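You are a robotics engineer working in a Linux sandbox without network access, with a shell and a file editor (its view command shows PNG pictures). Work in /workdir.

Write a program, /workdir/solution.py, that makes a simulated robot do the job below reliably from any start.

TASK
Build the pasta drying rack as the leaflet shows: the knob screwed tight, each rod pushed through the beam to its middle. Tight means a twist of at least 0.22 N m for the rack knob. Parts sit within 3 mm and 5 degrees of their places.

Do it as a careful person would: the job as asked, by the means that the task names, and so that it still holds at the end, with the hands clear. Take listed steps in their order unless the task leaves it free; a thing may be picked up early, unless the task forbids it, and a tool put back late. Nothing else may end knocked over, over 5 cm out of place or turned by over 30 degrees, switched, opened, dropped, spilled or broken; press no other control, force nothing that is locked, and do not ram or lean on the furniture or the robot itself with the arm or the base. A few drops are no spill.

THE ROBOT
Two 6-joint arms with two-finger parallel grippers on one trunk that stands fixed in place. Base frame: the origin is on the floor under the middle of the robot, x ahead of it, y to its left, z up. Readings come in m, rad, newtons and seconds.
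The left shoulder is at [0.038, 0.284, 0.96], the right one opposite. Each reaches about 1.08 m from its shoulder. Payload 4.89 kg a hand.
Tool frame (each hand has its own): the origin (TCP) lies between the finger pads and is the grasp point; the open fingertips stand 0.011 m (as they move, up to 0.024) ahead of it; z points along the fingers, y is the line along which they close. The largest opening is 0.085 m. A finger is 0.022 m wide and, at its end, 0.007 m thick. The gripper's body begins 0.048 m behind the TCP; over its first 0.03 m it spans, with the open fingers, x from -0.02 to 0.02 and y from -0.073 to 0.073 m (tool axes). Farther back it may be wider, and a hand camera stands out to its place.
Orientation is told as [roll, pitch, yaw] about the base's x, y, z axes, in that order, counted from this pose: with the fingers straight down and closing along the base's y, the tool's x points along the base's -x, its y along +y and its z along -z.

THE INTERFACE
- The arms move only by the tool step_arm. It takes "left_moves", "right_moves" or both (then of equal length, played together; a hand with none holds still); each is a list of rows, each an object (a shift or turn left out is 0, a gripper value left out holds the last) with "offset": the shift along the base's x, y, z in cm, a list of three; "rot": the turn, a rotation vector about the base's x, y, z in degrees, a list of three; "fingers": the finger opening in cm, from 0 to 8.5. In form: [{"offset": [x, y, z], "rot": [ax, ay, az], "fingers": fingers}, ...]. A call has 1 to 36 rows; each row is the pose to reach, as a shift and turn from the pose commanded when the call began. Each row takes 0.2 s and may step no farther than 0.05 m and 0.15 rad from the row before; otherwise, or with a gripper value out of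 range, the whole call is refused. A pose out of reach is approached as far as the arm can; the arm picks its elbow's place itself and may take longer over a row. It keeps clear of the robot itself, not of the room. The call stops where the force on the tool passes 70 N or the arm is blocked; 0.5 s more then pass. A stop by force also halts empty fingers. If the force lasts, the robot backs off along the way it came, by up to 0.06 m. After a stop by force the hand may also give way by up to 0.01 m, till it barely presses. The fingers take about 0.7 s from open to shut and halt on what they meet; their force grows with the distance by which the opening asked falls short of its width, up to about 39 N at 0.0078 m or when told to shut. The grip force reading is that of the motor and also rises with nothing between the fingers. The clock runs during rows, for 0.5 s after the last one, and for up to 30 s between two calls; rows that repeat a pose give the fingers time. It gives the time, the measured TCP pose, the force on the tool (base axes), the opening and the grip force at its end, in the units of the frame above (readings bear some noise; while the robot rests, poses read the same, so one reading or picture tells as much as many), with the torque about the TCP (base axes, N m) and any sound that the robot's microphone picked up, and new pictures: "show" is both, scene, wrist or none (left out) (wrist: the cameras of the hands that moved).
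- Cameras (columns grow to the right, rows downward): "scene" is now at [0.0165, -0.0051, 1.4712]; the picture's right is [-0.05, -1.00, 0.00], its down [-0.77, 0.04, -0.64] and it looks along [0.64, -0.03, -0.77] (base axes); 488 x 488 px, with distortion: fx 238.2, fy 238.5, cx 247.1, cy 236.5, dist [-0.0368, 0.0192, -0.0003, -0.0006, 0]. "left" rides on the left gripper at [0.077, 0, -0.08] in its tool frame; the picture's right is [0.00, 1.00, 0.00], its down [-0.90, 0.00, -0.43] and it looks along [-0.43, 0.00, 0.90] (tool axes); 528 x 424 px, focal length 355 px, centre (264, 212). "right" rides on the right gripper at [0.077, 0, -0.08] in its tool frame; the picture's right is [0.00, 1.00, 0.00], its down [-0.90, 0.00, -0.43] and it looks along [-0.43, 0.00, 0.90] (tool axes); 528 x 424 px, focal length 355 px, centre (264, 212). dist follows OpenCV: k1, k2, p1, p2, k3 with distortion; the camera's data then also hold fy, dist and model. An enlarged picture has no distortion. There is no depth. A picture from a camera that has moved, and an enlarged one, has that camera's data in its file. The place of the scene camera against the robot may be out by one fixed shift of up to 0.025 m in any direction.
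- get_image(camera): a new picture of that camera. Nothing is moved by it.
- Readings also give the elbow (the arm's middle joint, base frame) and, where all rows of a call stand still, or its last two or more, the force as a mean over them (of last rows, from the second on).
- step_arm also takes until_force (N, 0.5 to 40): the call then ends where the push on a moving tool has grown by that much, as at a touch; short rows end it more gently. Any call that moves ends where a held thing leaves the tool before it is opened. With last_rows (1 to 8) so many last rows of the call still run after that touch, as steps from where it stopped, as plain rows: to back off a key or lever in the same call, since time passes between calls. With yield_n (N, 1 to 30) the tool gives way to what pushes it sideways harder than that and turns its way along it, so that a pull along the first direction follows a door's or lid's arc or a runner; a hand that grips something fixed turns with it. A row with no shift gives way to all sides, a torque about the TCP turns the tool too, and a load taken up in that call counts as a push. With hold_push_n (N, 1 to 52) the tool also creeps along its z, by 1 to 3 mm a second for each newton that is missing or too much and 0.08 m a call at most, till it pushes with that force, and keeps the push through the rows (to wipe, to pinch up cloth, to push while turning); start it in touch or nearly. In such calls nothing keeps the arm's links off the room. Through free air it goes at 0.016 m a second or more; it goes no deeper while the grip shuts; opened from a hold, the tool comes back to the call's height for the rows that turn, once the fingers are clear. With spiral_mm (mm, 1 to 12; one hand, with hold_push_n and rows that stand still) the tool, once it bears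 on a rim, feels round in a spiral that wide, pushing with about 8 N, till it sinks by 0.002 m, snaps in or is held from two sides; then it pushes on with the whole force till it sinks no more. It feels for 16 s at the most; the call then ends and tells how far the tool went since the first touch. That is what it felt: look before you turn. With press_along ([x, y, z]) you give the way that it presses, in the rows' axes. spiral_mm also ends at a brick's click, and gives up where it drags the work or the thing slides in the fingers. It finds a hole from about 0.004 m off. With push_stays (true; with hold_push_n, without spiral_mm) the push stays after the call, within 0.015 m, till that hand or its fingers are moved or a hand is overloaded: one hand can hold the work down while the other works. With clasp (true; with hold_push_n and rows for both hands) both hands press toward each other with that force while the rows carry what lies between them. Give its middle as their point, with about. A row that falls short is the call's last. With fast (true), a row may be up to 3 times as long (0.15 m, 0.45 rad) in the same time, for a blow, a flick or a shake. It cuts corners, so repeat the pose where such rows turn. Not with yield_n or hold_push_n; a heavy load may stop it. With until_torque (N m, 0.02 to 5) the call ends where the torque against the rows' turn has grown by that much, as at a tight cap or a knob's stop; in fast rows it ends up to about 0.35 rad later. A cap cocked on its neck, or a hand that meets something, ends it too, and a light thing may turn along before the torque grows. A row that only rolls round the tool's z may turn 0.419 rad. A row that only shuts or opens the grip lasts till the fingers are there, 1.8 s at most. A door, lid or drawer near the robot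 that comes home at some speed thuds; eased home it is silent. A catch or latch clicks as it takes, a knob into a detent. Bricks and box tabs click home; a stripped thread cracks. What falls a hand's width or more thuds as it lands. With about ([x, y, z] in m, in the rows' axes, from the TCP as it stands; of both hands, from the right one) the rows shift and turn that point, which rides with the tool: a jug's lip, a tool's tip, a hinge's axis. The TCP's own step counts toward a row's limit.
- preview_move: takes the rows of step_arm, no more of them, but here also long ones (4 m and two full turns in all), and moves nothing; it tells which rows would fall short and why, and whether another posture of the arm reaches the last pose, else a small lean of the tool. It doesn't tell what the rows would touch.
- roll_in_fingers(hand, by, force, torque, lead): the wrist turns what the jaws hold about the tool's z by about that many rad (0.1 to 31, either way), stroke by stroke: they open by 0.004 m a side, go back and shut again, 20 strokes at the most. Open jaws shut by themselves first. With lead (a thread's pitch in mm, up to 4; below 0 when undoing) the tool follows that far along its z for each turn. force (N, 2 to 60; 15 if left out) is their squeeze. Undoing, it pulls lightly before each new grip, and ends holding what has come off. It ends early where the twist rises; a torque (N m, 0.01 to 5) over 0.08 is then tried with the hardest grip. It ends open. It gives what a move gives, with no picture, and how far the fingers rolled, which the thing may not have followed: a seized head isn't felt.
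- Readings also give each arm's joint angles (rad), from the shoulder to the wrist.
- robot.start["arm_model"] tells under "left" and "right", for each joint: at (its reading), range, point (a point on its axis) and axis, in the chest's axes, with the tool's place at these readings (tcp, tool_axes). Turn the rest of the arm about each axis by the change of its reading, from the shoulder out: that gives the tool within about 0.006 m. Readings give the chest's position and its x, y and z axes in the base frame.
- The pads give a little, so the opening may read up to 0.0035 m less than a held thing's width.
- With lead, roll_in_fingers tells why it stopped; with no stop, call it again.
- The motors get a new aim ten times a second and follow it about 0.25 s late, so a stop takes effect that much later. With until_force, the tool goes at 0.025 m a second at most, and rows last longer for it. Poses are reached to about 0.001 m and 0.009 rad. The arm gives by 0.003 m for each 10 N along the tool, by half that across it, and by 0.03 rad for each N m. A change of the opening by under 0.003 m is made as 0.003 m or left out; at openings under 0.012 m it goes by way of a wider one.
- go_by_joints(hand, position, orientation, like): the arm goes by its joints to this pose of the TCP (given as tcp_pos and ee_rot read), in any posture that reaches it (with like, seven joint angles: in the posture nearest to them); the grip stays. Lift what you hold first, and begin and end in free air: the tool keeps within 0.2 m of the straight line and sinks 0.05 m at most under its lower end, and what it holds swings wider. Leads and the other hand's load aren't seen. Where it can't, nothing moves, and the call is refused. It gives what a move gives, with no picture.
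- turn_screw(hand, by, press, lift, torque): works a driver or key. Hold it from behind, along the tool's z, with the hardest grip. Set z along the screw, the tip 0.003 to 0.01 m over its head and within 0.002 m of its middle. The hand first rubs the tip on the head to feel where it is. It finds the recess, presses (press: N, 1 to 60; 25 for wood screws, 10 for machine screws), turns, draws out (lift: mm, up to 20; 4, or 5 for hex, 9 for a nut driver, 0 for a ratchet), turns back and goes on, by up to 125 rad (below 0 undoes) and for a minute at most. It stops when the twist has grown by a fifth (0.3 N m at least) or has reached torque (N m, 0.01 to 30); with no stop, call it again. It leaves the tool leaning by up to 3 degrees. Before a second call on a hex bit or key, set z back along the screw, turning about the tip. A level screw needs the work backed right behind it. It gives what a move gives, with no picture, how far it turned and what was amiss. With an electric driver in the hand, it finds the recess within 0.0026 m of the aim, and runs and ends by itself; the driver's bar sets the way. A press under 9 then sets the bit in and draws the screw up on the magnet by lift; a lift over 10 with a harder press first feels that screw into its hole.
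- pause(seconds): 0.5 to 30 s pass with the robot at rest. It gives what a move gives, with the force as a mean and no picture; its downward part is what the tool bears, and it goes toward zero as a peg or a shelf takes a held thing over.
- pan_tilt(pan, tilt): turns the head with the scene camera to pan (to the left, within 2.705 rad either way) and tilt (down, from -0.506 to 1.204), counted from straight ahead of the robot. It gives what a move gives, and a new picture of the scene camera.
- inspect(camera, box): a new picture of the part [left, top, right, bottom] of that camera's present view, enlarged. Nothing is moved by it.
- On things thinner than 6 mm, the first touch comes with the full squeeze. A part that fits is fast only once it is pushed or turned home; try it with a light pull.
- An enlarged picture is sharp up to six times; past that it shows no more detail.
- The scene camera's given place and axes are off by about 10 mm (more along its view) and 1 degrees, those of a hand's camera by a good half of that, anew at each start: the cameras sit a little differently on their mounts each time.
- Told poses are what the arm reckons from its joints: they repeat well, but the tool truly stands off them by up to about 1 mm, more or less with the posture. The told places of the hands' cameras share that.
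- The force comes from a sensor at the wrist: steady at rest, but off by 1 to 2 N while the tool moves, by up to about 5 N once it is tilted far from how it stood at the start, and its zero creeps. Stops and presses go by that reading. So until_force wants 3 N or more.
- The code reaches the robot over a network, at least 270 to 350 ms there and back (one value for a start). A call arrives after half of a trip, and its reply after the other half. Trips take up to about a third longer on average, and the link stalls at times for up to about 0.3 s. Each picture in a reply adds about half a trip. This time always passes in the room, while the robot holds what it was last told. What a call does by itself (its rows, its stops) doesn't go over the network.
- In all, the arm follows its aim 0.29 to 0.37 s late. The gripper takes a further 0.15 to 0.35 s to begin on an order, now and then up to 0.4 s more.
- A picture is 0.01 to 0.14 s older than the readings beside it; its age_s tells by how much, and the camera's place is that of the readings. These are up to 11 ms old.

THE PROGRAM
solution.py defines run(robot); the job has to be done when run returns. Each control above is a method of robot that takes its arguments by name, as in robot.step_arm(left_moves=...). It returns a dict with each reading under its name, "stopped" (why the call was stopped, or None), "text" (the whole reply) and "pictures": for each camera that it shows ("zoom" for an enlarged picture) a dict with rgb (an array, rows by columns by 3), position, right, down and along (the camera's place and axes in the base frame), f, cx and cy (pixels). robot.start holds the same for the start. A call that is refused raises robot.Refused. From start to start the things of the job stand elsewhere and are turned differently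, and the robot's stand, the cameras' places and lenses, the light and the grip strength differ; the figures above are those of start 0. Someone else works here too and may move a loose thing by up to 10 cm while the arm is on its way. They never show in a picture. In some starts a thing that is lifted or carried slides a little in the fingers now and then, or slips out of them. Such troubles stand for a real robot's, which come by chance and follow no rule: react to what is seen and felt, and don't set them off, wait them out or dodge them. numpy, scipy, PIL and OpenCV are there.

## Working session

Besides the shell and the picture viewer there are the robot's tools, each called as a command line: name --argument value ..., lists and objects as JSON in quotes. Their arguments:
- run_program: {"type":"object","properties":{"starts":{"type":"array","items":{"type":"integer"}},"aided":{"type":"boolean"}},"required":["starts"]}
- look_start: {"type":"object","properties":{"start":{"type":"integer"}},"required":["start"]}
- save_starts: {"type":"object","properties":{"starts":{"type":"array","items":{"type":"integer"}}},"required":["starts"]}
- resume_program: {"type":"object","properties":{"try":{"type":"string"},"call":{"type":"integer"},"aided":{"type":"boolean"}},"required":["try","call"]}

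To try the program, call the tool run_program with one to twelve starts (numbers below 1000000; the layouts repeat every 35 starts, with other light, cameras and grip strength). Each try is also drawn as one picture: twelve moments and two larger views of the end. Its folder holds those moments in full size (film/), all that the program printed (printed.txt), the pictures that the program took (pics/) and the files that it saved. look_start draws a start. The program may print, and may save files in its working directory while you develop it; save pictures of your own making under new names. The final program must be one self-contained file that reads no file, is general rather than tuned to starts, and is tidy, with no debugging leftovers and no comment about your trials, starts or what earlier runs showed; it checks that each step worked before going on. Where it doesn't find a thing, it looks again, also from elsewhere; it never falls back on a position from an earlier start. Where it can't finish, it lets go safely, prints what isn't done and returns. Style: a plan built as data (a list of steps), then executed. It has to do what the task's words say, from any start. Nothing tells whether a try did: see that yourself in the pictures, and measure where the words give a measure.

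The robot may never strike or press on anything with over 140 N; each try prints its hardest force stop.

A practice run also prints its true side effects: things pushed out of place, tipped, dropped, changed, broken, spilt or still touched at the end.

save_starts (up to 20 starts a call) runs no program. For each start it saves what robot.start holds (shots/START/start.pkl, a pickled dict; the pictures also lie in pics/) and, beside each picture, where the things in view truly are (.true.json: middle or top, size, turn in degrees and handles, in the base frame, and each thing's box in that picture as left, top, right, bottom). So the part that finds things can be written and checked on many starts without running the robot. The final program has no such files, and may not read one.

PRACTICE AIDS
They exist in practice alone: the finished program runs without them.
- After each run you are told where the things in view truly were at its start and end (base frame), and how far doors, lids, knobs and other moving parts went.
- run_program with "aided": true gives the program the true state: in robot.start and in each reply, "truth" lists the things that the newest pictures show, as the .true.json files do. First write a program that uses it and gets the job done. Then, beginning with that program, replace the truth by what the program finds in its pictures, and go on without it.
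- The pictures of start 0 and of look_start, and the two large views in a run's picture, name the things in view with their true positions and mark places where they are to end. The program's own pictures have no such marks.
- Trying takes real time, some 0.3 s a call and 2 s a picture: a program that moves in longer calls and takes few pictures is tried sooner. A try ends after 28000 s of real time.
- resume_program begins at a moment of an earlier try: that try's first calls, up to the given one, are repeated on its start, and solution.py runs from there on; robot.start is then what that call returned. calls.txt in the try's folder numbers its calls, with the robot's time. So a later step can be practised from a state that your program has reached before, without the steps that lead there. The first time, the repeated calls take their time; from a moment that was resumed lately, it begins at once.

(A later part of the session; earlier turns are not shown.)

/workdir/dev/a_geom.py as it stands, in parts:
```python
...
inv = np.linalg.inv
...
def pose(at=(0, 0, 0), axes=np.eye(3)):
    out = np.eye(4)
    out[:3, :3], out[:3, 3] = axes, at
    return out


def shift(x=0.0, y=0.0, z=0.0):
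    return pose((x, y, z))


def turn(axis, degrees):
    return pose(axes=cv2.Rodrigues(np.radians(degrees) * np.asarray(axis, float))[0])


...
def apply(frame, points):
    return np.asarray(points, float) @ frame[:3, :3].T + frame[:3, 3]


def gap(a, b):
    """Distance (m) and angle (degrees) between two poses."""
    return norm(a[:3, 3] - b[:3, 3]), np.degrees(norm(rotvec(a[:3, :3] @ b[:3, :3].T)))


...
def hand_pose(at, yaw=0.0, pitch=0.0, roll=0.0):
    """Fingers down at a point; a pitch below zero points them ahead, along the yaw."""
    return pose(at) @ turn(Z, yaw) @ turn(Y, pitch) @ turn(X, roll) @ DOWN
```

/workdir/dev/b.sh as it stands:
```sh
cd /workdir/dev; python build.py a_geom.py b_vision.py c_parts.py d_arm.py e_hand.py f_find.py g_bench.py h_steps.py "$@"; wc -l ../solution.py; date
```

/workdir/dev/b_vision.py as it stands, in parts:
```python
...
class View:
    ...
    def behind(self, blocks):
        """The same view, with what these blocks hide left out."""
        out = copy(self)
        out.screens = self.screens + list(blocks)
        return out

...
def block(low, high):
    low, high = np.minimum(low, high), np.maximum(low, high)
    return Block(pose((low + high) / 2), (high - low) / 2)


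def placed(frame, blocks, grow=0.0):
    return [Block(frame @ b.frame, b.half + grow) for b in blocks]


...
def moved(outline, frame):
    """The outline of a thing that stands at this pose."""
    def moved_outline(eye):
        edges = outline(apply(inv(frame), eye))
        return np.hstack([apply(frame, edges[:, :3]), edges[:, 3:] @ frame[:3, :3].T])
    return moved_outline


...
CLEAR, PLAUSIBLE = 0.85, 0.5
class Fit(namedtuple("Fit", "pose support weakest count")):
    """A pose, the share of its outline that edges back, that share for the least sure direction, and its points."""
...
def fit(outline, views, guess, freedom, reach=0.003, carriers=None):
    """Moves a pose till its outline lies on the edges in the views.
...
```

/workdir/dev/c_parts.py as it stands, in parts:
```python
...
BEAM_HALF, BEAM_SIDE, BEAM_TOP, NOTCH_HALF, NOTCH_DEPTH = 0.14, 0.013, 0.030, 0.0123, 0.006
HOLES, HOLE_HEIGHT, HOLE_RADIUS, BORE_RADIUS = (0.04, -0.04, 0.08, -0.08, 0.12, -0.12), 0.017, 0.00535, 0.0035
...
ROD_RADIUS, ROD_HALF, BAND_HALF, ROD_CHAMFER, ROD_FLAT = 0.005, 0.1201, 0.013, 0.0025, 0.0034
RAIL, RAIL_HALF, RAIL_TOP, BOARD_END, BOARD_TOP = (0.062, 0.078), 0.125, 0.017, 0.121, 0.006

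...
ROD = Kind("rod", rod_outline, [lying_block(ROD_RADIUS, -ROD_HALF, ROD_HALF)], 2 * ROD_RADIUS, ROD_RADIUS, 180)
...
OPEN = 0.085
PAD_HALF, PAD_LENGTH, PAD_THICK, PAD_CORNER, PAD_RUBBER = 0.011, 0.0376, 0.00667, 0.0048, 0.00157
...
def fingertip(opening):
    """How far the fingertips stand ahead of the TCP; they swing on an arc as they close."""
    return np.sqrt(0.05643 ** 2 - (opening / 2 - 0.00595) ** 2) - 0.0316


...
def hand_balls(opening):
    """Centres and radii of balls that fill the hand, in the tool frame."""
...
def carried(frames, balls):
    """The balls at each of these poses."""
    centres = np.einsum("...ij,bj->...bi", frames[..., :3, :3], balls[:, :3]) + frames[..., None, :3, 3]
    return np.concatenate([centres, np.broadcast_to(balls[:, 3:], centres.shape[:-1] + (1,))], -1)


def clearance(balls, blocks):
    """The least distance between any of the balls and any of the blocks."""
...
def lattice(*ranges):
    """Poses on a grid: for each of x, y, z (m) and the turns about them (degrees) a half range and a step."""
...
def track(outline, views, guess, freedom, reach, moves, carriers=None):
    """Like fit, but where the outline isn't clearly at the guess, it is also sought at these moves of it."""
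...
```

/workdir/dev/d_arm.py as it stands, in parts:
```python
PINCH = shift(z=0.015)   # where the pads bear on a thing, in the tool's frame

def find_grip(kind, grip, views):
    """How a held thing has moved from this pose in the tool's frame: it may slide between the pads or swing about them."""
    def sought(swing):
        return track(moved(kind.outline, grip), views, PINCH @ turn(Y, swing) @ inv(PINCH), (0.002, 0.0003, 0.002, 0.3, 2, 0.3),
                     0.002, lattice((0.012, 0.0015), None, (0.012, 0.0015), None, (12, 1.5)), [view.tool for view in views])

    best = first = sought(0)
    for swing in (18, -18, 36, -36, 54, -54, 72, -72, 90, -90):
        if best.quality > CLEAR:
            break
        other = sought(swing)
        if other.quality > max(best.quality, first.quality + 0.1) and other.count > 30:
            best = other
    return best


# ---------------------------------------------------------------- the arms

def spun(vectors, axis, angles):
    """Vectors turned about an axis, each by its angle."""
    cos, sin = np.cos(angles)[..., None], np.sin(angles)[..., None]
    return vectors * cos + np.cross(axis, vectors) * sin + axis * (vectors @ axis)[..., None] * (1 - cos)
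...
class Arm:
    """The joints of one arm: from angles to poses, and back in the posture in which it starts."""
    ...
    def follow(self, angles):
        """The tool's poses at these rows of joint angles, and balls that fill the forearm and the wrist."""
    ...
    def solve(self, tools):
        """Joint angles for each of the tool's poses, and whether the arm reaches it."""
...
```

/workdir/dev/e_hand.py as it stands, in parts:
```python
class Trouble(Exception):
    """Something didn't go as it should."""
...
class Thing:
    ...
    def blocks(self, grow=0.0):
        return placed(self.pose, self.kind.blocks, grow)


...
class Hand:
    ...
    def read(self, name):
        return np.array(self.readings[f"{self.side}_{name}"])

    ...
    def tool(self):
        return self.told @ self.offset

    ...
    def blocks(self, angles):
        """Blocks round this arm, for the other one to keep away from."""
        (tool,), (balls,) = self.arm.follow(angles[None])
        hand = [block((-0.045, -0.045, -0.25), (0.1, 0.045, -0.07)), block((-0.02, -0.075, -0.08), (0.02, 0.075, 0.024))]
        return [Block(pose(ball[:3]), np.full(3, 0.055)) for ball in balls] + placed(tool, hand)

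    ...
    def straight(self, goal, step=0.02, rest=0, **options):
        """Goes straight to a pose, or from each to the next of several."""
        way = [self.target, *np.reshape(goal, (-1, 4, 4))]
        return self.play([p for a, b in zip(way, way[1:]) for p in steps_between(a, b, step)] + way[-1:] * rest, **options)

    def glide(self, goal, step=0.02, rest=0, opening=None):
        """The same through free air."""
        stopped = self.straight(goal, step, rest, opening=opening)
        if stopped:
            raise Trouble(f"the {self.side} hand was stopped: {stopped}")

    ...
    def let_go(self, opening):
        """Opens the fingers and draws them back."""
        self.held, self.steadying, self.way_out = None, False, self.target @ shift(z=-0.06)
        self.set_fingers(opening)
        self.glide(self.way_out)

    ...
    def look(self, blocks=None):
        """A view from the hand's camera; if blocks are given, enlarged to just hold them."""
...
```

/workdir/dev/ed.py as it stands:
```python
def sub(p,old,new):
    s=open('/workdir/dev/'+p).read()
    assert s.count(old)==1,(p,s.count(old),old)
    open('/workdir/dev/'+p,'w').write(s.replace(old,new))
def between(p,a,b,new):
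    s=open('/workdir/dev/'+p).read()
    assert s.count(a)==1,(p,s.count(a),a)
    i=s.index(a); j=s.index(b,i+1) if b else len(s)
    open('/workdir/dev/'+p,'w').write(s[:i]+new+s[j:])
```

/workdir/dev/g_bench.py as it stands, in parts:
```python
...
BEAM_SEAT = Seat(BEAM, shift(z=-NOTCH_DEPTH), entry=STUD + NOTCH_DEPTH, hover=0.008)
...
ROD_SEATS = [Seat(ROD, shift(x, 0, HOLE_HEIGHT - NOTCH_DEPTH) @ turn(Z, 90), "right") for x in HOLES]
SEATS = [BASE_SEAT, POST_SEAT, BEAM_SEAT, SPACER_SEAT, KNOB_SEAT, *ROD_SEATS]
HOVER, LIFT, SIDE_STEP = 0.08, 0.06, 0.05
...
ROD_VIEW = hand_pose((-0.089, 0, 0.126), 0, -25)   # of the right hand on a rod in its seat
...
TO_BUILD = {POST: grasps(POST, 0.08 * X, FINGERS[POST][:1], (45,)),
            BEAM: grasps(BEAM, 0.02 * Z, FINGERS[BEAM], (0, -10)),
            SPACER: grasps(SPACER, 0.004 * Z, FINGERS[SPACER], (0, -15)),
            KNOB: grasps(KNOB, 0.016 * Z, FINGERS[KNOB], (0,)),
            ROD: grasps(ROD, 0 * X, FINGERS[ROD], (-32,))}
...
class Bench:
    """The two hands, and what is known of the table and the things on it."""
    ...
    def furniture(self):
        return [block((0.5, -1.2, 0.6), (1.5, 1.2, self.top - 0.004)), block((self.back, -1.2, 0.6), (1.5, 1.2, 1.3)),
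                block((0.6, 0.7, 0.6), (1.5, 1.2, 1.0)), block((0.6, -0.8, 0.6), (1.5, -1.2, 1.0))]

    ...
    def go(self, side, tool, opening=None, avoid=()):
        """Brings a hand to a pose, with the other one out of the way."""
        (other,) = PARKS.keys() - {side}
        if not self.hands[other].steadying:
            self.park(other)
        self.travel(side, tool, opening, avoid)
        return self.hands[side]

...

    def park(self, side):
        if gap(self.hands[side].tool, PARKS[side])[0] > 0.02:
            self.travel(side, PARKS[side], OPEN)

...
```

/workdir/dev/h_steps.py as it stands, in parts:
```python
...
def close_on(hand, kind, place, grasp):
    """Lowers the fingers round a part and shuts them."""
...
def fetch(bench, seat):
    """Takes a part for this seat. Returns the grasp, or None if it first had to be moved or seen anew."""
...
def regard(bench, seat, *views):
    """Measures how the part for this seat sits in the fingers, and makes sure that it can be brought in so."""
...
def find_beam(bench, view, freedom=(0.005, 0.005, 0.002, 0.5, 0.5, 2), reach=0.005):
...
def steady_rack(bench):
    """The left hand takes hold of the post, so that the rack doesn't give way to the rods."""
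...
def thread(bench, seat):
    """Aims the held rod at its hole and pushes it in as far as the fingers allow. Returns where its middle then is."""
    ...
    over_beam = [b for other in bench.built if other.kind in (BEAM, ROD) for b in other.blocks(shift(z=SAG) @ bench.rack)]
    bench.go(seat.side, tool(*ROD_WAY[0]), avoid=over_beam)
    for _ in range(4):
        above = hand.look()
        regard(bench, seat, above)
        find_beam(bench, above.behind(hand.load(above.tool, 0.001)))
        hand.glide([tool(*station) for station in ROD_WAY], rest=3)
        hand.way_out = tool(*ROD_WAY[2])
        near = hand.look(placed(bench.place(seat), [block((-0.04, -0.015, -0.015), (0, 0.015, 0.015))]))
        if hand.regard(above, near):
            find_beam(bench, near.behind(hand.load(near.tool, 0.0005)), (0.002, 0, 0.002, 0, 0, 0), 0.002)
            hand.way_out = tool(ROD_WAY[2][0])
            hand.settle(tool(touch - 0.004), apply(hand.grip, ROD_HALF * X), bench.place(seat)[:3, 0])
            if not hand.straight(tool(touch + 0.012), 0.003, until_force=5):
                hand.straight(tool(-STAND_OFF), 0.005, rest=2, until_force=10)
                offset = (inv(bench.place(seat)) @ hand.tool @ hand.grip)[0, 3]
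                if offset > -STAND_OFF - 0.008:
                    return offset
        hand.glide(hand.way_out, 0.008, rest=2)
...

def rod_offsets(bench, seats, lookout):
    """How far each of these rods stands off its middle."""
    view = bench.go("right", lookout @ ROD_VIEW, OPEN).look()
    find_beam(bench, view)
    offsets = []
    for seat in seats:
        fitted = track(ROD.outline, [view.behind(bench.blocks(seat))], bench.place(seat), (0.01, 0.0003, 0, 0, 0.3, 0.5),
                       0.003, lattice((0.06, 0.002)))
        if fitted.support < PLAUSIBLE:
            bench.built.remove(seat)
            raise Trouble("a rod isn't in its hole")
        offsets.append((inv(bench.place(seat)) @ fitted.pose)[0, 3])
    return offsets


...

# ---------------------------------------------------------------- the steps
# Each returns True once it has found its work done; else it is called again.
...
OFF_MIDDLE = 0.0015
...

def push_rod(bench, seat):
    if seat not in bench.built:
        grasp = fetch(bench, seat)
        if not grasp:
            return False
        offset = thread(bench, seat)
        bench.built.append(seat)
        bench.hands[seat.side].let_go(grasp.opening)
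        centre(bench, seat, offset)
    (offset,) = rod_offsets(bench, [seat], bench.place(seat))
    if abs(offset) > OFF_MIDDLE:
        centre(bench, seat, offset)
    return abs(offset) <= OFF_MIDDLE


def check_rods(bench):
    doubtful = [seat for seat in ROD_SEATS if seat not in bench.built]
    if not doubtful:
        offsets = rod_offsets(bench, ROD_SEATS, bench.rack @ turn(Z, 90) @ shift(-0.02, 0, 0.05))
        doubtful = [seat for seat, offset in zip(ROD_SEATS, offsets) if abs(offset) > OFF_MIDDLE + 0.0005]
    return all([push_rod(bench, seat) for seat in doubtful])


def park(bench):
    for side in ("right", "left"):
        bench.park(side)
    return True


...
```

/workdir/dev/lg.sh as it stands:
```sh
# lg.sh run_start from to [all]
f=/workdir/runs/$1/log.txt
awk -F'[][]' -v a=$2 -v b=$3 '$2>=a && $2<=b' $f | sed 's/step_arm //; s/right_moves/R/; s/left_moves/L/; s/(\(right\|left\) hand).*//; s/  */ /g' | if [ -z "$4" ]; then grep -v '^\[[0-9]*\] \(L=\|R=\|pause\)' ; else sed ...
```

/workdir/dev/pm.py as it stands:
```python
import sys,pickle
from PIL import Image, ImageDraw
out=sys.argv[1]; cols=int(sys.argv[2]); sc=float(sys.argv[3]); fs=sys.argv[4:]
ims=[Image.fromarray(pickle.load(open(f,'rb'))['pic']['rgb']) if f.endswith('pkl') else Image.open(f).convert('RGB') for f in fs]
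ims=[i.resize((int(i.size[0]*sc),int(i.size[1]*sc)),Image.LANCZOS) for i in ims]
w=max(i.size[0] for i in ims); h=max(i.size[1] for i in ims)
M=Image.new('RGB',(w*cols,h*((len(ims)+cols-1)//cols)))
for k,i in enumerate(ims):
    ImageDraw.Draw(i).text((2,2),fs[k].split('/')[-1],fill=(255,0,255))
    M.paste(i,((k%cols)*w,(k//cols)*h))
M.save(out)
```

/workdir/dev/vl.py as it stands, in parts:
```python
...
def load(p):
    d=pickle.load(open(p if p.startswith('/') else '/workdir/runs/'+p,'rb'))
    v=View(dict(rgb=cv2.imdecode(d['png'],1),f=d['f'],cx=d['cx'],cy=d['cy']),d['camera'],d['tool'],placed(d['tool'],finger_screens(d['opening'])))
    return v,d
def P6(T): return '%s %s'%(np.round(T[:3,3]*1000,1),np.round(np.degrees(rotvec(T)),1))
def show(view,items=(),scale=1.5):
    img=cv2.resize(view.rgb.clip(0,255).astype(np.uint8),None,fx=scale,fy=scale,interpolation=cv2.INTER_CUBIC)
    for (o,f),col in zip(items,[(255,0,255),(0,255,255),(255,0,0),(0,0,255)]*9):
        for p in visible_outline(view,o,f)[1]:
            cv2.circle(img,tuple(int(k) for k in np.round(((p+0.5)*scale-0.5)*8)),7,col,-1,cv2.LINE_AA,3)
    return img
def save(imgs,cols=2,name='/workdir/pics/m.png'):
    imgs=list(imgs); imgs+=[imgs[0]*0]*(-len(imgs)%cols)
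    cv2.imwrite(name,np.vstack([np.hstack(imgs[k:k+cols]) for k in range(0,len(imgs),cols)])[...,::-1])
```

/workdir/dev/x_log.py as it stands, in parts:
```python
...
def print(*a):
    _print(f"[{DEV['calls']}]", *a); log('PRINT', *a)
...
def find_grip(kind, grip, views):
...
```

```bash
cd /workdir/dev; python pm.py /workdir/pics/m.png 3 0.6 ../runs/021_start1/f289_094* ../runs/021_start1/f291_107* ../runs/021_start5/f229_127* ../runs/021_start5/f233_132* ../runs/021_start5/f424_222* ../runs/021_start5/f426_235* ../runs/021_start6/f476_299* ../runs/021_start6/f479_311* ../runs/021_start8/f226_086*; W=200 sh lg.sh 021_start5 218 231 all | grep -v 'TRUE \(rack\|spacer\|pasta\)' | cut -c1-170;  grep -h regard_rod ../runs/021_start*/log.txt | awk '{print}' | python -c "
import sys,re
for l in sys.stdin:
    m=re.search(r'S ([\d.]+) W ([\d.]+) (\d+) moved mm \[(.*?)\] deg \[(.*?)\]',l)
    t=[float(x) for x in m[4].split()]; r=[float(x) for x in m[5].split()]
    if max(map(abs,t))>1.2 or abs(r[1])>1.2: print(l.strip())
"; grep -h regard_rod ../runs/021_start*/log.txt | wc -l
```

```text
[218] R=6 t 653.0 at [ 0.8873 -0.383 0.8293] F [ 0.3 0. -0.7] o 0.0099 37.7 
[218] TRUE drying rod [0.889, -0.374, 0.816] -7.0 90
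[219] fit f219_097_regard_rod S 0.92 W 0.96 121 moved mm [0.7 0.1 0.1] deg [-0. 0.1 0. ]
[220] R=21 t 658.7 at [ 0.7234 -0.0286 1.1131] F [0.4 0.2 0.9] o 0.0099 37.9 
[220] TRUE drying rod [0.729, -0.022, 1.1] -41.0 91
[221] fit f221_109_regard_rod S 0.85 W 0.83 121 moved mm [-0.6 -0.1 1.3] deg [-0. -0.2 -0. ]
[221] fit f221_110_find_beam_beam S 0.97 W 0.94 359 moved mm [ 3. 1.9 -0.1] deg [-0.1 -0.1 0.1] at [0.7606 0.061 0.9737] -45.3
[222] R=14 t 666.7 at [ 0.6814 -0.0732 0.9944] F [-0.3 -0.1 0.7] o 0.0099 37.8 
[222] TRUE drying rod [0.687, -0.067, 0.982] -41.0 91
[223] fit f223_122_regard_rod S 0.80 W 0.99 108 moved mm [ 5.2 0.1 -9.9] deg [ 0. 15. 0.1]
[223] fit f223_123_find_beam_beam S 0.73 W 0.88 40 moved mm [0.2 0. 0.1] deg [-0. 0. -0.] at [0.7607 0.0608 0.9738] -45.3
[224] R=6 t 674.3 at [ 0.6915 -0.0648 0.9976] F [-0.6 -0.1 1.2] o 0.0099 38.0 
[224] TRUE drying rod [0.699, -0.056, 0.987] 18.0 106
[225] R=4 t 676.0 at [ 0.6915 -0.0642 0.9979] F [-0.2 0.3 0.7] o 0.0099 37.8 
[226] R=6 until_force=5 t 678.1 at [ 0.7021 -0.0529 0.9984] F [0. 0.3 0.8] o 0.0099 38.1 
[226] TRUE drying rod [0.71, -0.044, 0.988] 18.0 106
[227] R=18 until_force=10 t 682.0 at [ 0.7487 -0.0065 1.0014] F [-0.4 0.2 0.7] o 0.0096 37.9 stopped in row 16 
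[227] TRUE drying rod [0.757, 0.003, 0.989] 29.0 123
[228] R=16 t 686.1 at [ 0.6744 -0.0802 1.0016] F [0.2 0.1 0.6] o 0.0096 37.9 
[228] TRUE drying rod [0.682, -0.071, 0.989] 29.0 123
[229] fit f229_127_regard_rod S 0.91 W 0.91 99 moved mm [-8.2 -0.1 7.7] deg [ -0. -31.4 -0.1]
[230] R=14 t 691.5 at [ 0.7286 -0.0268 1.1209] F [ 0. -0.3 -0.2] o 0.0096 37.7 
[230] TRUE drying rod [0.731, -0.023, 1.104] -16.0 95
[231] fit f231_129_regard_rod S 0.91 W 0.92 92 moved mm [0.1 0. 0.3] deg [ 0. -3.3 0. ]
[231] fit f231_130_find_beam_beam S 0.97 W 0.98 379 moved mm [-0.5 4.1 0.4] deg [-1.2 0.1 0.4] at [0.7633 0.064 0.9742] -44.9
[289]   fit f289_094_regard_rod S 0.85 W 0.92 121 moved mm [ 0.   0.  -0.1] deg [ 0.  -2.6  0. ]
[291]   fit f291_107_regard_rod S 0.58 W 0.73 98 moved mm [ -1.7   0.1 -11.3] deg [-0.1 28.7 -0.1]
[294]   fit f294_112_regard_rod S 0.92 W 0.87 120 moved mm [-4.4 -0.1 10.8] deg [  0.  -32.2   0. ]
[411]   fit f411_148_regard_rod S 0.89 W 0.95 120 moved mm [ 0.8  0.  -0.8] deg [-0.  -1.7  0. ]
[221]   fit f221_109_regard_rod S 0.85 W 0.83 121 moved mm [-0.6 -0.1  1.3] deg [-0.  -0.2 -0. ]
[223]   fit f223_122_regard_rod S 0.80 W 0.99 108 moved mm [ 5.2  0.1 -9.9] deg [ 0.  15.   0.1]
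[229]   fit f229_127_regard_rod S 0.91 W 0.91 99 moved mm [-8.2 -0.1  7.7] deg [ -0.  -31.4  -0.1]
[231]   fit f231_129_regard_rod S 0.91 W 0.92 92 moved mm [0.1 0.  0.3] deg [ 0.  -3.3  0. ]
[333]   fit f333_182_regard_rod S 0.89 W 0.93 117 moved mm [-1.  -0.1  0.5] deg [ 0. -2. -0.]
[426]   fit f426_235_regard_rod S 0.86 W 0.82 110 moved mm [ 2.7  0.1 -6.8] deg [ 0.  14.5  0.1]
[429]   fit f429_240_regard_rod S 0.93 W 0.95 119 moved mm [-4.4 -0.   5.2] deg [ -0.  -16.6  -0.1]
[432]   fit f432_242_regard_rod S 0.87 W 0.94 119 moved mm [-0.1  0.1  0.1] deg [ 0.  -3.8  0. ]
[310]   fit f310_192_regard_rod S 0.74 W 0.89 115 moved mm [-0.5  0.1  0.3] deg [ 0.  -1.8  0. ]
[404]   fit f404_258_regard_rod S 0.88 W 0.79 124 moved mm [-0.  -0.   1.8] deg [-0.  -2.2 -0. ]
[476]   fit f476_299_regard_rod S 0.89 W 0.97 126 moved mm [ 0.3  0.  -1.3] deg [0.  0.4 0.1]
[479]   fit f479_311_regard_rod S 0.57 W 0.59 118 moved mm [ 16.8  -0.4 -22. ] deg [ 0.9  9.1 -0.1]
[481]   fit f481_323_regard_rod S 0.58 W 0.64 114 moved mm [ 0.5 -0.2 -3.3] deg [ 0.5 -2.8  0. ]
[484]   fit f484_325_regard_rod S 0.94 W 0.97 126 moved mm [-20.2   0.4  23. ] deg [ 0.  -4.4  0.4]
[513]   fit f513_329_regard_rod S 0.89 W 0.96 124 moved mm [ 0.1  0.  -1.4] deg [0.  0.4 0.1]
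128
```

View /workdir/pics/m.png

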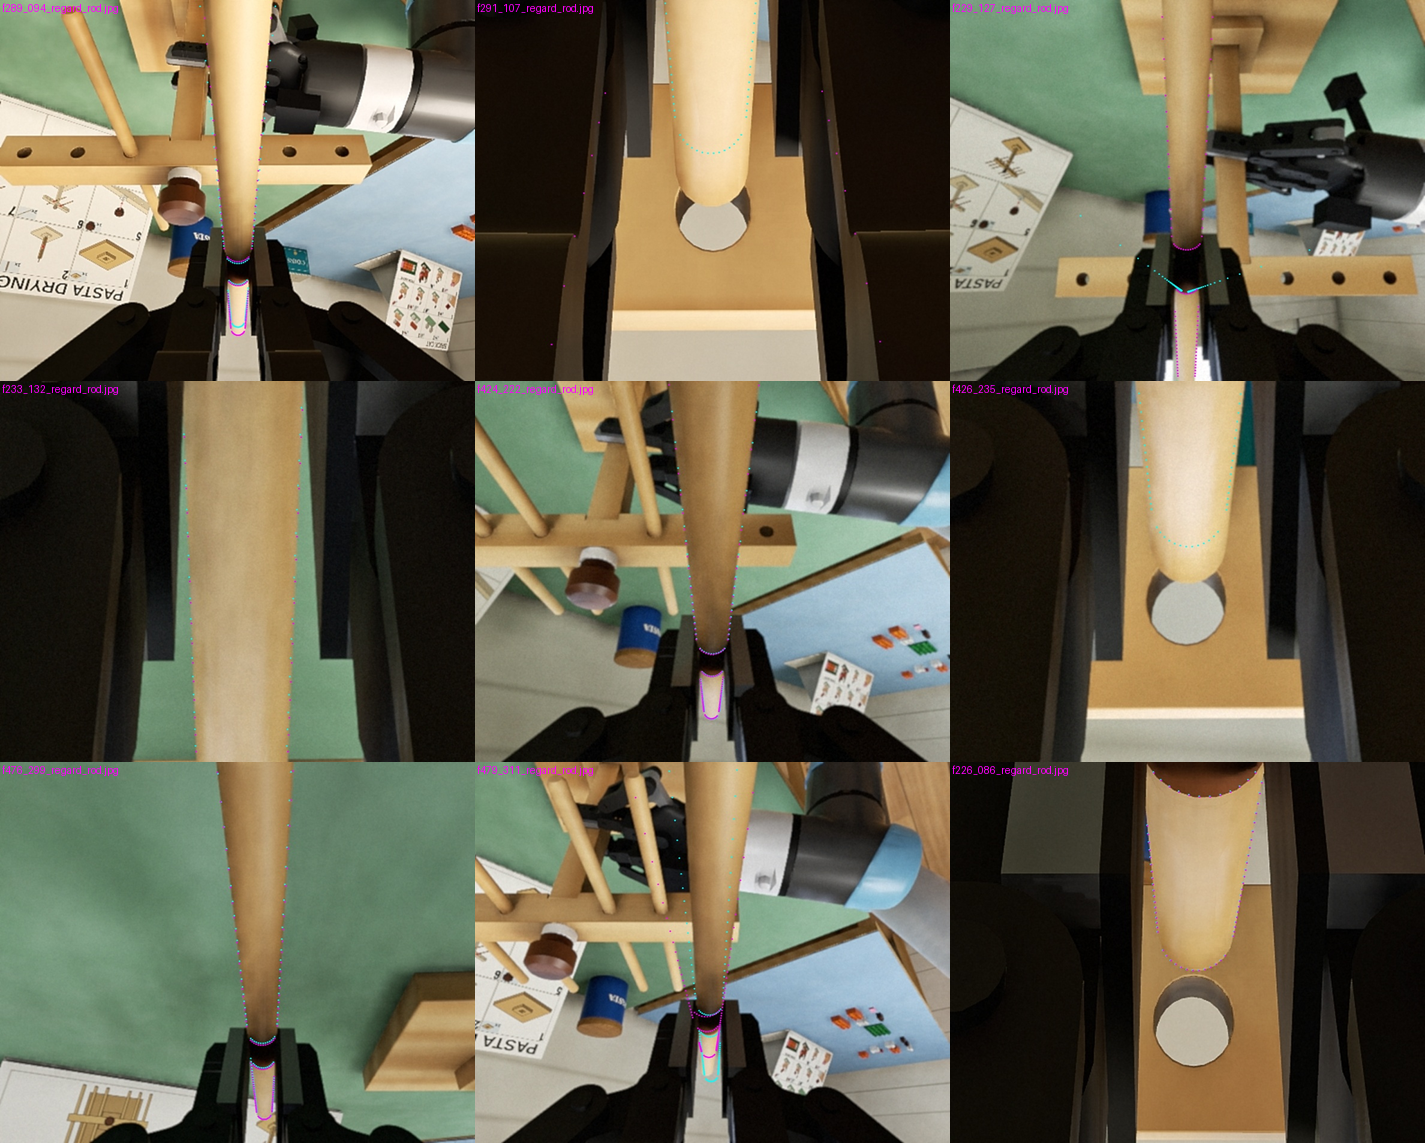

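```bash
cd /workdir/dev; export OMP_NUM_THREADS=1 OPENBLAS_NUM_THREADS=1; cat > t_r1.py <<'E'
from vl import *
v,d=load('021_start6/v479.pkl')
print([t for t in d['truth'] if t['name']=='drying rod'][:1])
print(P6(d['grip']), P6(v.tool@d['grip']))
g=d['grip']
o=moved(ROD.outline,g)
f=fit(o,[v],np.eye(4),(0.002, 0.0003, 0.002, 0.3, 2, 0.3),0.002,[v.tool]); print(f.support,f.weakest,f.count,P6(inv(PINCH)@f.pose@PINCH))
v2,d2=load('021_start6/v484.pkl'); f2=find_grip(ROD,d2['grip'],[v2]); print(P6(f2.pose@d2['grip']))
save([show(v,[(ROD.outline,v.tool@f.pose@g),(ROD.outline,v.tool@g)],1.6),show(v,[],1.6)])
E
python t_r1.py
```

```text
[{'name': 'drying rod', 'centre': [0.798, -0.08, 0.988], 'size': [0.01, 0.01, 0.24], 'yaw': 129.0, 'tilt': 88, 'foot_top_z': [0.978, 0.998]}]
[-0.3  0.  26.8] [   0.1 -147.6   -0. ] [ 624.2   92.6 1102.8] [-0.3  0.7 50.9]
0.4815253 0.266992172994624 127 [-1.1 -0.1  1.4] [0.  1.7 0.9]
[ 0.1 -0.2 26.9] [   1.2 -145.8   -1.6]
```

View /workdir/pics/m.png

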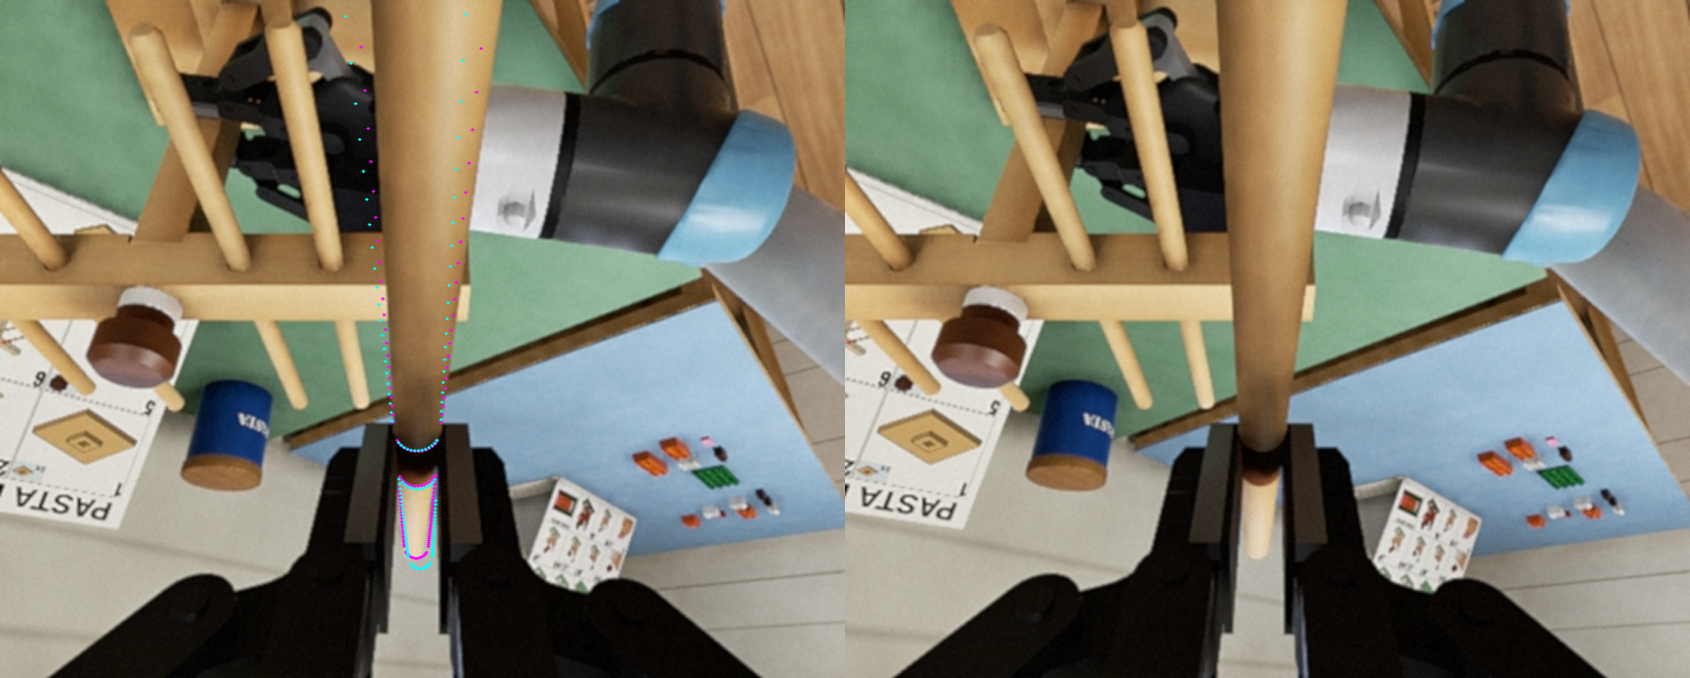

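```bash
cd /workdir/dev; for r in ../runs/02[01]_*; do n=$(grep -m1 -n 'hardest press' $r/log.txt | cut -c1-220); [ -n "$n" ] && echo $r $n; done; W=220 sh lg.sh 021_start6 378 466 all | grep -v 'TRUE \(spacer\|rack knob\)' | cut -c1-200 | awk '/hardest/{c++} c<4' | tail -42
```

```text
../runs/021_start6 703:[459] step_arm right_moves=12 until_force=4 t 1211.1 at [ 0.7982 -0.1552 0.768 ] F [-0.2 0.6 -1. ] M [-0.05 -0.01 -0.08] o 0.01 22.1 stopped in row 11 (right hand): the force on the tool changed by as much as w
[451] R=4 until_force=6 t 1192.2 at [ 1.0456 -0.3178 0.7755] F [-1.3 -0.3 0.2] o 0.0196 0.0 
[452] R=1 t 1193.9 at [ 1.0456 -0.3177 0.7756] F [-1.1 0. 0.1] o 0.01 21.6 
[453] R=6 t 1196.1 at [ 1.0455 -0.3177 0.8354] F [-0.9 -0.1 -0.5] o 0.01 21.8 
[453] TRUE drying rod [1.054, -0.32, 0.817] 21.0 90
[454] fit f454_293_regard_rod S 0.88 W 0.92 112 moved mm [-0. -0. -0.9] deg [-0. 0.7 -0.1]
[455] R=26 t 1203.8 at [ 0.7953 -0.1537 0.8136] F [-0.4 -0.3 -0.9] o 0.01 21.6 
[455] TRUE drying rod [0.8, -0.15, 0.794] -43.0 90
[456] R=1 t 1204.9 at [ 0.7953 -0.1539 0.8136] F [-0.3 -0.4 -0.8] o 0.01 21.6 
[457] fit f457_295_regard_rod S 0.89 W 0.93 114 moved mm [-0.5 -0. 0.6] deg [ 0. -0.1 0.1]
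[458] R=2 until_force=6 t 1207.9 at [ 0.797 -0.1557 0.7793] F [-0.6 0. -0.4] o 0.01 21.7 the right forearm leant on something, up to 11 N
[458] TRUE pasta rack base [0.766, 0.068, 0.758] 137.0 0
[458] TRUE rack post [0.766, 0.062, 0.885] -132.0 3
[458] TRUE rack beam [0.766, 0.058, 0.99] -41.0 3
[458] TRUE drying rod [0.785, -0.099, 0.979] 105.0 85
[458] TRUE drying rod [0.797, 0.032, 0.991] 127.0 88
[458] TRUE drying rod [0.737, 0.084, 0.993] 127.0 88
[458] TRUE drying rod [0.811, -0.014, 0.988] 117.0 86
[458] TRUE drying rod [0.707, 0.11, 0.994] -22.0 88
[458] TRUE drying rod [0.801, -0.152, 0.759] -44.0 90
[459] R=12 until_force=4 t 1211.1 at [ 0.7982 -0.1552 0.768 ] F [-0.2 0.6 -1. ] o 0.01 22.1 stopped in row 11 
[459] TRUE pasta rack base [0.766, 0.079, 0.762] 140.0 3
[459] TRUE rack post [0.762, 0.066, 0.889] -130.0 6
[459] TRUE rack beam [0.759, 0.055, 0.994] -38.0 6
[459] TRUE drying rod [0.783, -0.098, 0.974] 102.0 81
[459] TRUE drying rod [0.791, 0.031, 0.994] 114.0 84
[459] TRUE drying rod [0.728, 0.08, 0.997] 114.0 84
[459] TRUE drying rod [0.806, -0.015, 0.989] 106.0 82
[459] TRUE drying rod [0.697, 0.105, 0.999] 5.0 84
[459] TRUE drying rod [0.802, -0.151, 0.748] -42.0 89
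[459] let go rod mm [-137.3 -51.4 -244.6] deg [-0.1 -1. -2.6]
[460] R=1 t 1212.6 at [ 0.797 -0.1545 0.7684] F [-0.7 0.3 -0.7] o 0.02 0.0 the right forearm leant on something, up to 13 N hardest press of base, trunk or arm so far: 34 N
[460] TRUE drying rod [0.802, -0.151, 0.745] -45.0 90
[461] R=3 t 1214.2 at [ 0.7852 -0.1661 0.8232] F [-0.4 0.2 -1.3] o 0.02 0.0 the right forearm leant on something, up to 12 N hardest press of base, trunk or arm so far: 34 N
[461] TRUE pasta rack base [0.766, 0.078, 0.758] 139.0 0
[461] TRUE rack post [0.767, 0.079, 0.884] -131.0 0
[461] TRUE rack beam [0.767, 0.079, 0.99] -39.0 0
[461] TRUE drying rod [0.79, -0.076, 0.988] 126.0 88
[461] TRUE drying rod [0.804, 0.061, 0.991] 141.0 90
[461] TRUE drying rod [0.74, 0.11, 0.992] 141.0 90
[461] TRUE drying rod [0.817, 0.014, 0.991] 127.0 88
[461] TRUE drying rod [0.707, 0.133, 0.992] -40.0 90
[462] R=22 t 1219.5 at [ 0.5006 -0.5498 1.0977] F [-0.5 0. -0.2] o 0.0852 0.0 hardest press of base, trunk or arm so far: 34 N
```

```bash
cd /workdir/runs; for r in 0*_start*; do n=$(grep -h 'slipped' $r/printed.txt 2>/dev/null | cut -c1-110 | tr '\n' '|'); t=$(grep -c 'take ' $r/log.txt 2>/dev/null); echo "$r takes=$t $n"; done | grep -v 'takes= $' | awk '{ if ($0 ~ /slipped/) print; else s=s" "$1":"$2 } END {print s}' | sed 's/_start/:/g; s/takes=//g'
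```

```text
018:1 10 [76] clear the site: the spacer ring slipped out of the fingers|
018:7 12 [90] stand the post in the socket: the post slipped out of the fingers|
019:1 35 [256] free the hands: the rod slipped out of the fingers|
020:1 12 [94] set the base on the site: the base slipped out of the fingers|
020:4 19 [129] lay the beam on the post: the beam slipped out of the fingers|
020:8 23 [701] push the second inner rod to its middle: the rod slipped out of the fingers|
021:1 19 [109] stand the post in the socket: the post slipped out of the fingers|
021:5 19 [67] set the base on the site: the base slipped out of the fingers|
021:7 1 [38] clear the site: the post slipped out of the fingers|
 008:0:0 009:0:0 010:0:0 011:0:0 012:0:0 013:0:0 014:0:0 015:0:0 016:0:0 016:1:0 016:2:0 016:3:0 016:4:0 016:5:0 016:6:0 016:7:0 016:8:0 016:9:0 017:10:0 017:11:0 017:12:0 017:13:0 017:14:0 017:15:0 017:16:0 017:17:0 017:18:0 017:19:0 018:0:16 018:10:17 019:2:15 019:3:14 019:7:16 020:11:24 020:16:27 020:5:14 020:6:25 020:9:15 021:0:10 021:12:9 021:13:9 021:16:17 021:2:10 021:3:9 021:6:19 021:8:17 021:9:9
```

```bash
cd /workdir/dev; export OMP_NUM_THREADS=1 OPENBLAS_NUM_THREADS=1; cat > t_r2.py <<'E'
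from vl import *
st=pickle.load(open('/workdir/runs/021_start6/'+sorted(f for f in os.listdir('/workdir/runs/021_start6') if f.startswith('ck') and f<'ck458')[-1],'rb'))
arm=Arm(st['readings']['arm_model']['right'],st['readings']['chest position'])
v,d=load('021_start6/v457.pkl')
print(d['built'],P6(d['rack']))
for dz in (0,-0.01,-0.02,-0.035):
    tool=shift(z=dz)@v.tool
    ang,_=arm.solve([tool]); t,b=arm.follow(ang)
    hb=carried(t,hand_balls(0.01))
    for name,bl in (('nominal',[x for k in d['built'] for x in SEATS[k].blocks(d['rack'])]),('true rod',placed(pose((0.792,-0.077,0.988))@turn(Z,45),ROD.blocks))):
        print(dz,name,np.round(clearance(b[0][:,None],bl),3),np.round(clearance(hb,bl),3))
print([t for t in d['truth'] if t['name']=='drying rod'])
E
python t_r2.py; ls ../runs/021_start6/film | head -20
```

```text
[0, 1, 2, 3, 4, 5, 6, 7, 8, 9] [768.8  68.3 979. ] [ -0.6   0.2 -42.1]
0 nominal [0.496 0.45  0.405 0.36  0.316 0.274 0.235 0.203 0.203 0.149 0.103 0.112 0.078 0.054] [0.042]
0 true rod [0.432 0.38  0.329 0.28  0.233 0.189 0.151 0.122 0.122 0.062 0.017 0.023 0.001 0.015] [0.004]
-0.01 nominal [0.492 0.445 0.4   0.356 0.312 0.27  0.233 0.202 0.202 0.148 0.102 0.11  0.075 0.05 ] [0.042]
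-0.01 true rod [ 0.426  0.374  0.324  0.275  0.228  0.185  0.148  0.121  0.121  0.059  0.013  0.02  -0.005  0.008] [0.004]
-0.02 nominal [0.487 0.44  0.396 0.351 0.309 0.267 0.231 0.202 0.202 0.147 0.101 0.11  0.074 0.047] [0.043]
-0.02 true rod [ 0.42   0.369  0.318  0.27   0.223  0.181  0.145  0.12   0.12   0.058  0.011  0.018 -0.011  0.002] [-0.002]
-0.035 nominal [0.479 0.433 0.389 0.345 0.303 0.263 0.229 0.202 0.202 0.147 0.101 0.109 0.072 0.044] [0.04]
-0.035 true rod [ 0.411  0.36   0.31   0.262  0.217  0.176  0.142  0.119  0.119  0.057  0.01   0.017 -0.016 -0.005] [-0.009]
[{'name': 'drying rod', 'centre': [0.783, -0.096, 0.987], 'size': [0.01, 0.01, 0.24], 'yaw': 123.0, 'tilt': 88, 'foot_top_z': [0.977, 0.998]}, {'name': 'drying rod', 'centre': [0.796, 0.038, 0.991], 'size': [0.01, 0.01, 0.24], 'yaw': 138.0, 'tilt': 90, 'foot_top_z': [0.986, 0.997]}, {'name': 'drying rod', 'centre': [0.737, 0.092, 0.992], 'size': [0.01, 0.01, 0.24], 'yaw': 137.0, 'tilt': 90, 'foot_top_z': [0.986, 0.997]}, {'name': 'drying rod', 'centre': [0.808, -0.009, 0.991], 'size': [0.01, 0.01, 0.24], 'yaw': 124.0, 'tilt': 88, 'foot_top_z': [0.981, 1.001]}, {'name': 'drying rod', 'centre': [0.708, 0.119, 0.992], 'size': [0.01, 0.01, 0.24], 'yaw': -42.0, 'tilt': 90, 'foot_top_z': [0.986, 0.997]}, {'name': 'drying rod', 'centre': [0.8, -0.15, 0.794], 'size': [0.01, 0.01, 0.24], 'yaw': -44.0, 'tilt': 90, 'foot_top_z': [0.787, 0.801]}]
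00_0s.png
01_54s.png
02_104s.png
03_165s.png
04_233s.png
05_428s.png
06_661s.png
07_961s.png
08_1122s.png
09_1393s.png
10_1630s.png
11_1912s.png
```

```bash
cd /workdir/dev; cat ed.py; cp h_steps.py old/h_steps_021.py; cat > /tmp/e1.py <<'E'
import sys; sys.path.insert(0,'/workdir/dev')
from ed import *
between('h_steps.py','def rod_offsets','# ---------------------------------------------------------------- the steps','''def hanging(offset):
    """A rod's pose in its seat: once its middle is out of the beam, it droops by the play of the hole."""
    return turn(Y, DROOP * np.sign(offset) * (abs(offset) > BEAM_SIDE)) @ shift(x=offset)


def rod_offset(view, place):
    """How far the rod in this hole stands off its middle, or None if the view shows no rod there."""
    best = Fit(place, 0, 0, 0)
    for offset in sorted(np.arange(-0.12, 0.121, 0.005), key=abs):
        fitted = fit(ROD.outline, [view], place @ hanging(offset), (0.01, 0.0005, 0.0003, 0, 0.5, 0.7), 0.003)
        best = max(best, fitted, key=lambda f: f.quality)
        if best.quality > CLEAR:
            break
    return (inv(place) @ best.pose)[0, 3] if best.quality > 0.65 else None


def rod_offsets(bench, seats, lookout):
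    view = bench.go("right", lookout @ ROD_VIEW, OPEN).look()
    find_beam(bench, view)
    return [rod_offset(view.behind(bench.blocks(seat)), bench.place(seat)) for seat in seats]


def push_home(bench, seat, offset):
    """Pushes a rod by its near end, with the side of the shut fingers, till it is at its middle."""
    def tool(offset, back=0.0, up=0.0):
        end = apply(hanging(offset), -ROD_HALF * X)
        return bench.place(seat) @ hand_pose(end + (-PAD_HALF - back, 0, fingertip(0) - 0.012 + up))

    hand = bench.go(seat.side, tool(offset, 0.015, 0.04), 0)
    hand.way_out = hand.target
    if hand.straight(tool(offset, 0.015), until_force=3):
        raise Trouble("the fingers met something behind the rod")
    hand.straight([tool(offset), tool(0)], 0.005, rest=2, until_force=5)
    hand.glide([hand.target @ shift(x=0.012), hand.target @ shift(0.012, 0, -0.04)])
    hand.way_out = None


def draw_back(bench, seat, offset):
    """Takes a rod that went too far and draws it back to its middle."""
    grasp, place = TO_BUILD[ROD][0], bench.place(seat) @ hanging(offset) @ shift(x=-0.07 - offset)
    hand = bench.go(seat.side, place @ grasp.tool @ shift(z=-LIFT), grasp.opening)
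    close_on(hand, ROD, place, grasp)
    hand.held = None
    hand.straight([bench.place(seat) @ shift(x=-0.07 - way) @ inv(hand.grip) for way in (0, offset)], 0.002, rest=2, until_force=6)
    hand.let_go(grasp.opening)


''')
between('h_steps.py','def push_rod','def park','''def push_rod(bench, seat):
    if seat not in bench.built:
        grasp = fetch(bench, seat)
        if not grasp:
            return False
        offset = thread(bench, seat)
        bench.built.append(seat)
        bench.hands[seat.side].let_go(grasp.opening)
        push_home(bench, seat, offset)
    (offset,) = rod_offsets(bench, [seat], bench.place(seat))
    if offset is None:
        (offset,) = rod_offsets(bench, [seat], bench.place(seat) @ shift(-0.04, 0, 0.05))
    if offset is None:
        bench.built.remove(seat)
        raise Trouble("a rod isn't in its hole")
    if abs(offset) > OFF_MIDDLE:
        steady_rack(bench)
        (push_home if offset < 0 else draw_back)(bench, seat, offset)
    return abs(offset) <= OFF_MIDDLE


def check_rods(bench):
    offsets = rod_offsets(bench, ROD_SEATS, bench.rack @ turn(Z, 90) @ shift(-0.02, 0, 0.05))
    doubtful = [seat for seat, offset in zip(ROD_SEATS, offsets) if offset is None or abs(offset) > OFF_MIDDLE + 0.0005]
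    return all([push_rod(bench, seat) for seat in doubtful])


''')
sub('h_steps.py','''        near = hand.look(placed(bench.place(seat), [block((-0.04, -0.015, -0.015), (0, 0.015, 0.015))]))
        if hand.regard(above, near):
''','''        whole, near = hand.look(), hand.look(placed(bench.place(seat), [block((-0.04, -0.015, -0.015), (0, 0.015, 0.015))]))
        aimed = hand.grip
        if hand.regard(whole, near) and gap(aimed, hand.grip)[1] < 1:
''')
sub('c_parts.py','''RAIL, RAIL_HALF''','''DROOP = np.degrees((HOLE_RADIUS - ROD_RADIUS) / BEAM_SIDE)
RAIL, RAIL_HALF''')
sub('g_bench.py','self.top - 0.004))','self.top - 0.003))')
between('d_arm.py','def find_grip','# ---------------------------------------------------------------- the arms','''def find_grip(kind, grip, views):
    """How a held thing has moved from this pose in the tool's frame: it may slide between the pads or swing about them."""
    def sought(swing):
        return track(moved(kind.outline, grip), views, PINCH @ turn(Y, swing) @ inv(PINCH), (0.002, 0.0003, 0.002, 0.3, 2, 0.3),
                     0.002, slides, [view.tool for view in views])

    def merit(fitted):
        return fitted.quality * min(1, fitted.count / max(1, first.count)) ** 0.5 - 0.1 * (fitted is not first)

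    slides = lattice((0.012, 0.0015), None, (0.012, 0.0015), None, (12, 1.5), (2, 2) if kind is ROD else None)
    best = first = sought(0)
    for swing in (18, -18, 36, -36, 54, -54, 72, -72, 90, -90):
        if best.quality > 0.8:
            break
        other = sought(swing)
        if other.count > 30:
            best = max(best, other, key=merit)
    return best


''')
E
python /tmp/e1.py; cat > t_r3.py <<'E'
from vl import *
import re
class B: pass
for run in sorted(glob.glob('/workdir/runs/021_start*')):
    log=open(run+'/log.txt').read()
    calls={}
    for m in re.finditer(r'\[(\d+)\]   fit f\d+_\d+_rod_offsets_rod S ([\d.]+) W ([\d.]+) \d+ moved mm \[ *(\S+).*? at \[(.*?)\]',log):
        calls.setdefault(int(m[1]),[]).append((float(m[2]),float(m[3]),float(m[4]),np.array(m[5].split(),float)))
    for c,fs in calls.items():
        v,d=load(f'{run}/v{c:03d}.pkl')
        b=Bench.__new__(Bench); b.rack=d['rack']; b.built=[SEATS[k] for k in d['built']]; b.loose=[]
        find_beam(b,v)
        tb=[t for t in d['truth'] if t['name']=='rack beam'][0]
        for S,W,off,at in fs:
            seat=min(ROD_SEATS,key=lambda s:abs((inv(b.place(s))@pose(at))[1,3]))
            pl=b.place(seat)
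            rods=[apply(inv(pl),np.array(t['centre'])-np.array(tb['centre'])+apply(b.place(BEAM_SEAT),0.015*Z)) for t in d['truth'] if t['name']=='drying rod']
            true=min(rods,key=lambda p:abs(p[1])+abs(p[2]))[0]
            t0=time.time(); o=rod_offset(v.behind(b.blocks(seat)),pl)
            print(run[-8:],c,'old %.1f (%.2f %.2f) true %.1f new %s'%(off,S,W,true*1000,o and '%.1f'%(o*1000)),'%.1fs'%(time.time()-t0),'BAD' if o is None or abs(o-true)>0.002 else 'ok')
E
export OMP_NUM_THREADS=1 OPENBLAS_NUM_THREADS=1; python t_r3.py > /tmp/o.txt; grep -c ok /tmp/o.txt; grep BAD /tmp/o.txt; awk '{print $(NF-1)}' /tmp/o.txt | sort -n | tail -3
```

```text
def sub(p,old,new):
    s=open('/workdir/dev/'+p).read()
    assert s.count(old)==1,(p,s.count(old),old)
    open('/workdir/dev/'+p,'w').write(s.replace(old,new))
def between(p,a,b,new):
    s=open('/workdir/dev/'+p).read()
    assert s.count(a)==1,(p,s.count(a),a)
    i=s.index(a); j=s.index(b,i+1) if b else len(s)
    open('/workdir/dev/'+p,'w').write(s[:i]+new+s[j:])
144
1_start1 584 old -0.6 (0.71 0.59) true -0.9 new None 1.2s BAD
1_start1 584 old 0.7 (0.98 0.99) true 0.4 new 3.0 0.0s BAD
_start16 598 old -12.8 (0.63 0.18) true -38.6 new -13.3 0.1s BAD
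1_start5 368 old -8.1 (0.95 0.90) true -7.7 new -12.4 0.1s BAD
1_start5 405 old -2.6 (0.96 0.95) true -2.3 new None 1.3s BAD
1_start5 483 old -9.0 (0.97 0.95) true -9.1 new 121.7 1.3s BAD
1_start5 668 old 1.6 (0.91 0.81) true 1.9 new None 1.3s BAD
1_start6 443 old 1.0 (0.55 0.52) true -106.0 new -108.0 1.1s BAD
1_start8 565 old -1.5 (0.99 0.98) true -0.6 new 2.1 0.0s BAD
1_start8 565 old -20.7 (0.87 0.90) true -44.7 new -20.2 0.2s BAD
1_start8 585 old -1.3 (1.00 0.99) true -0.4 new 2.3 0.0s BAD
1_start8 596 old -1.3 (0.97 0.97) true -0.5 new 2.4 0.0s BAD
1.3s
1.3s
1.3s
```

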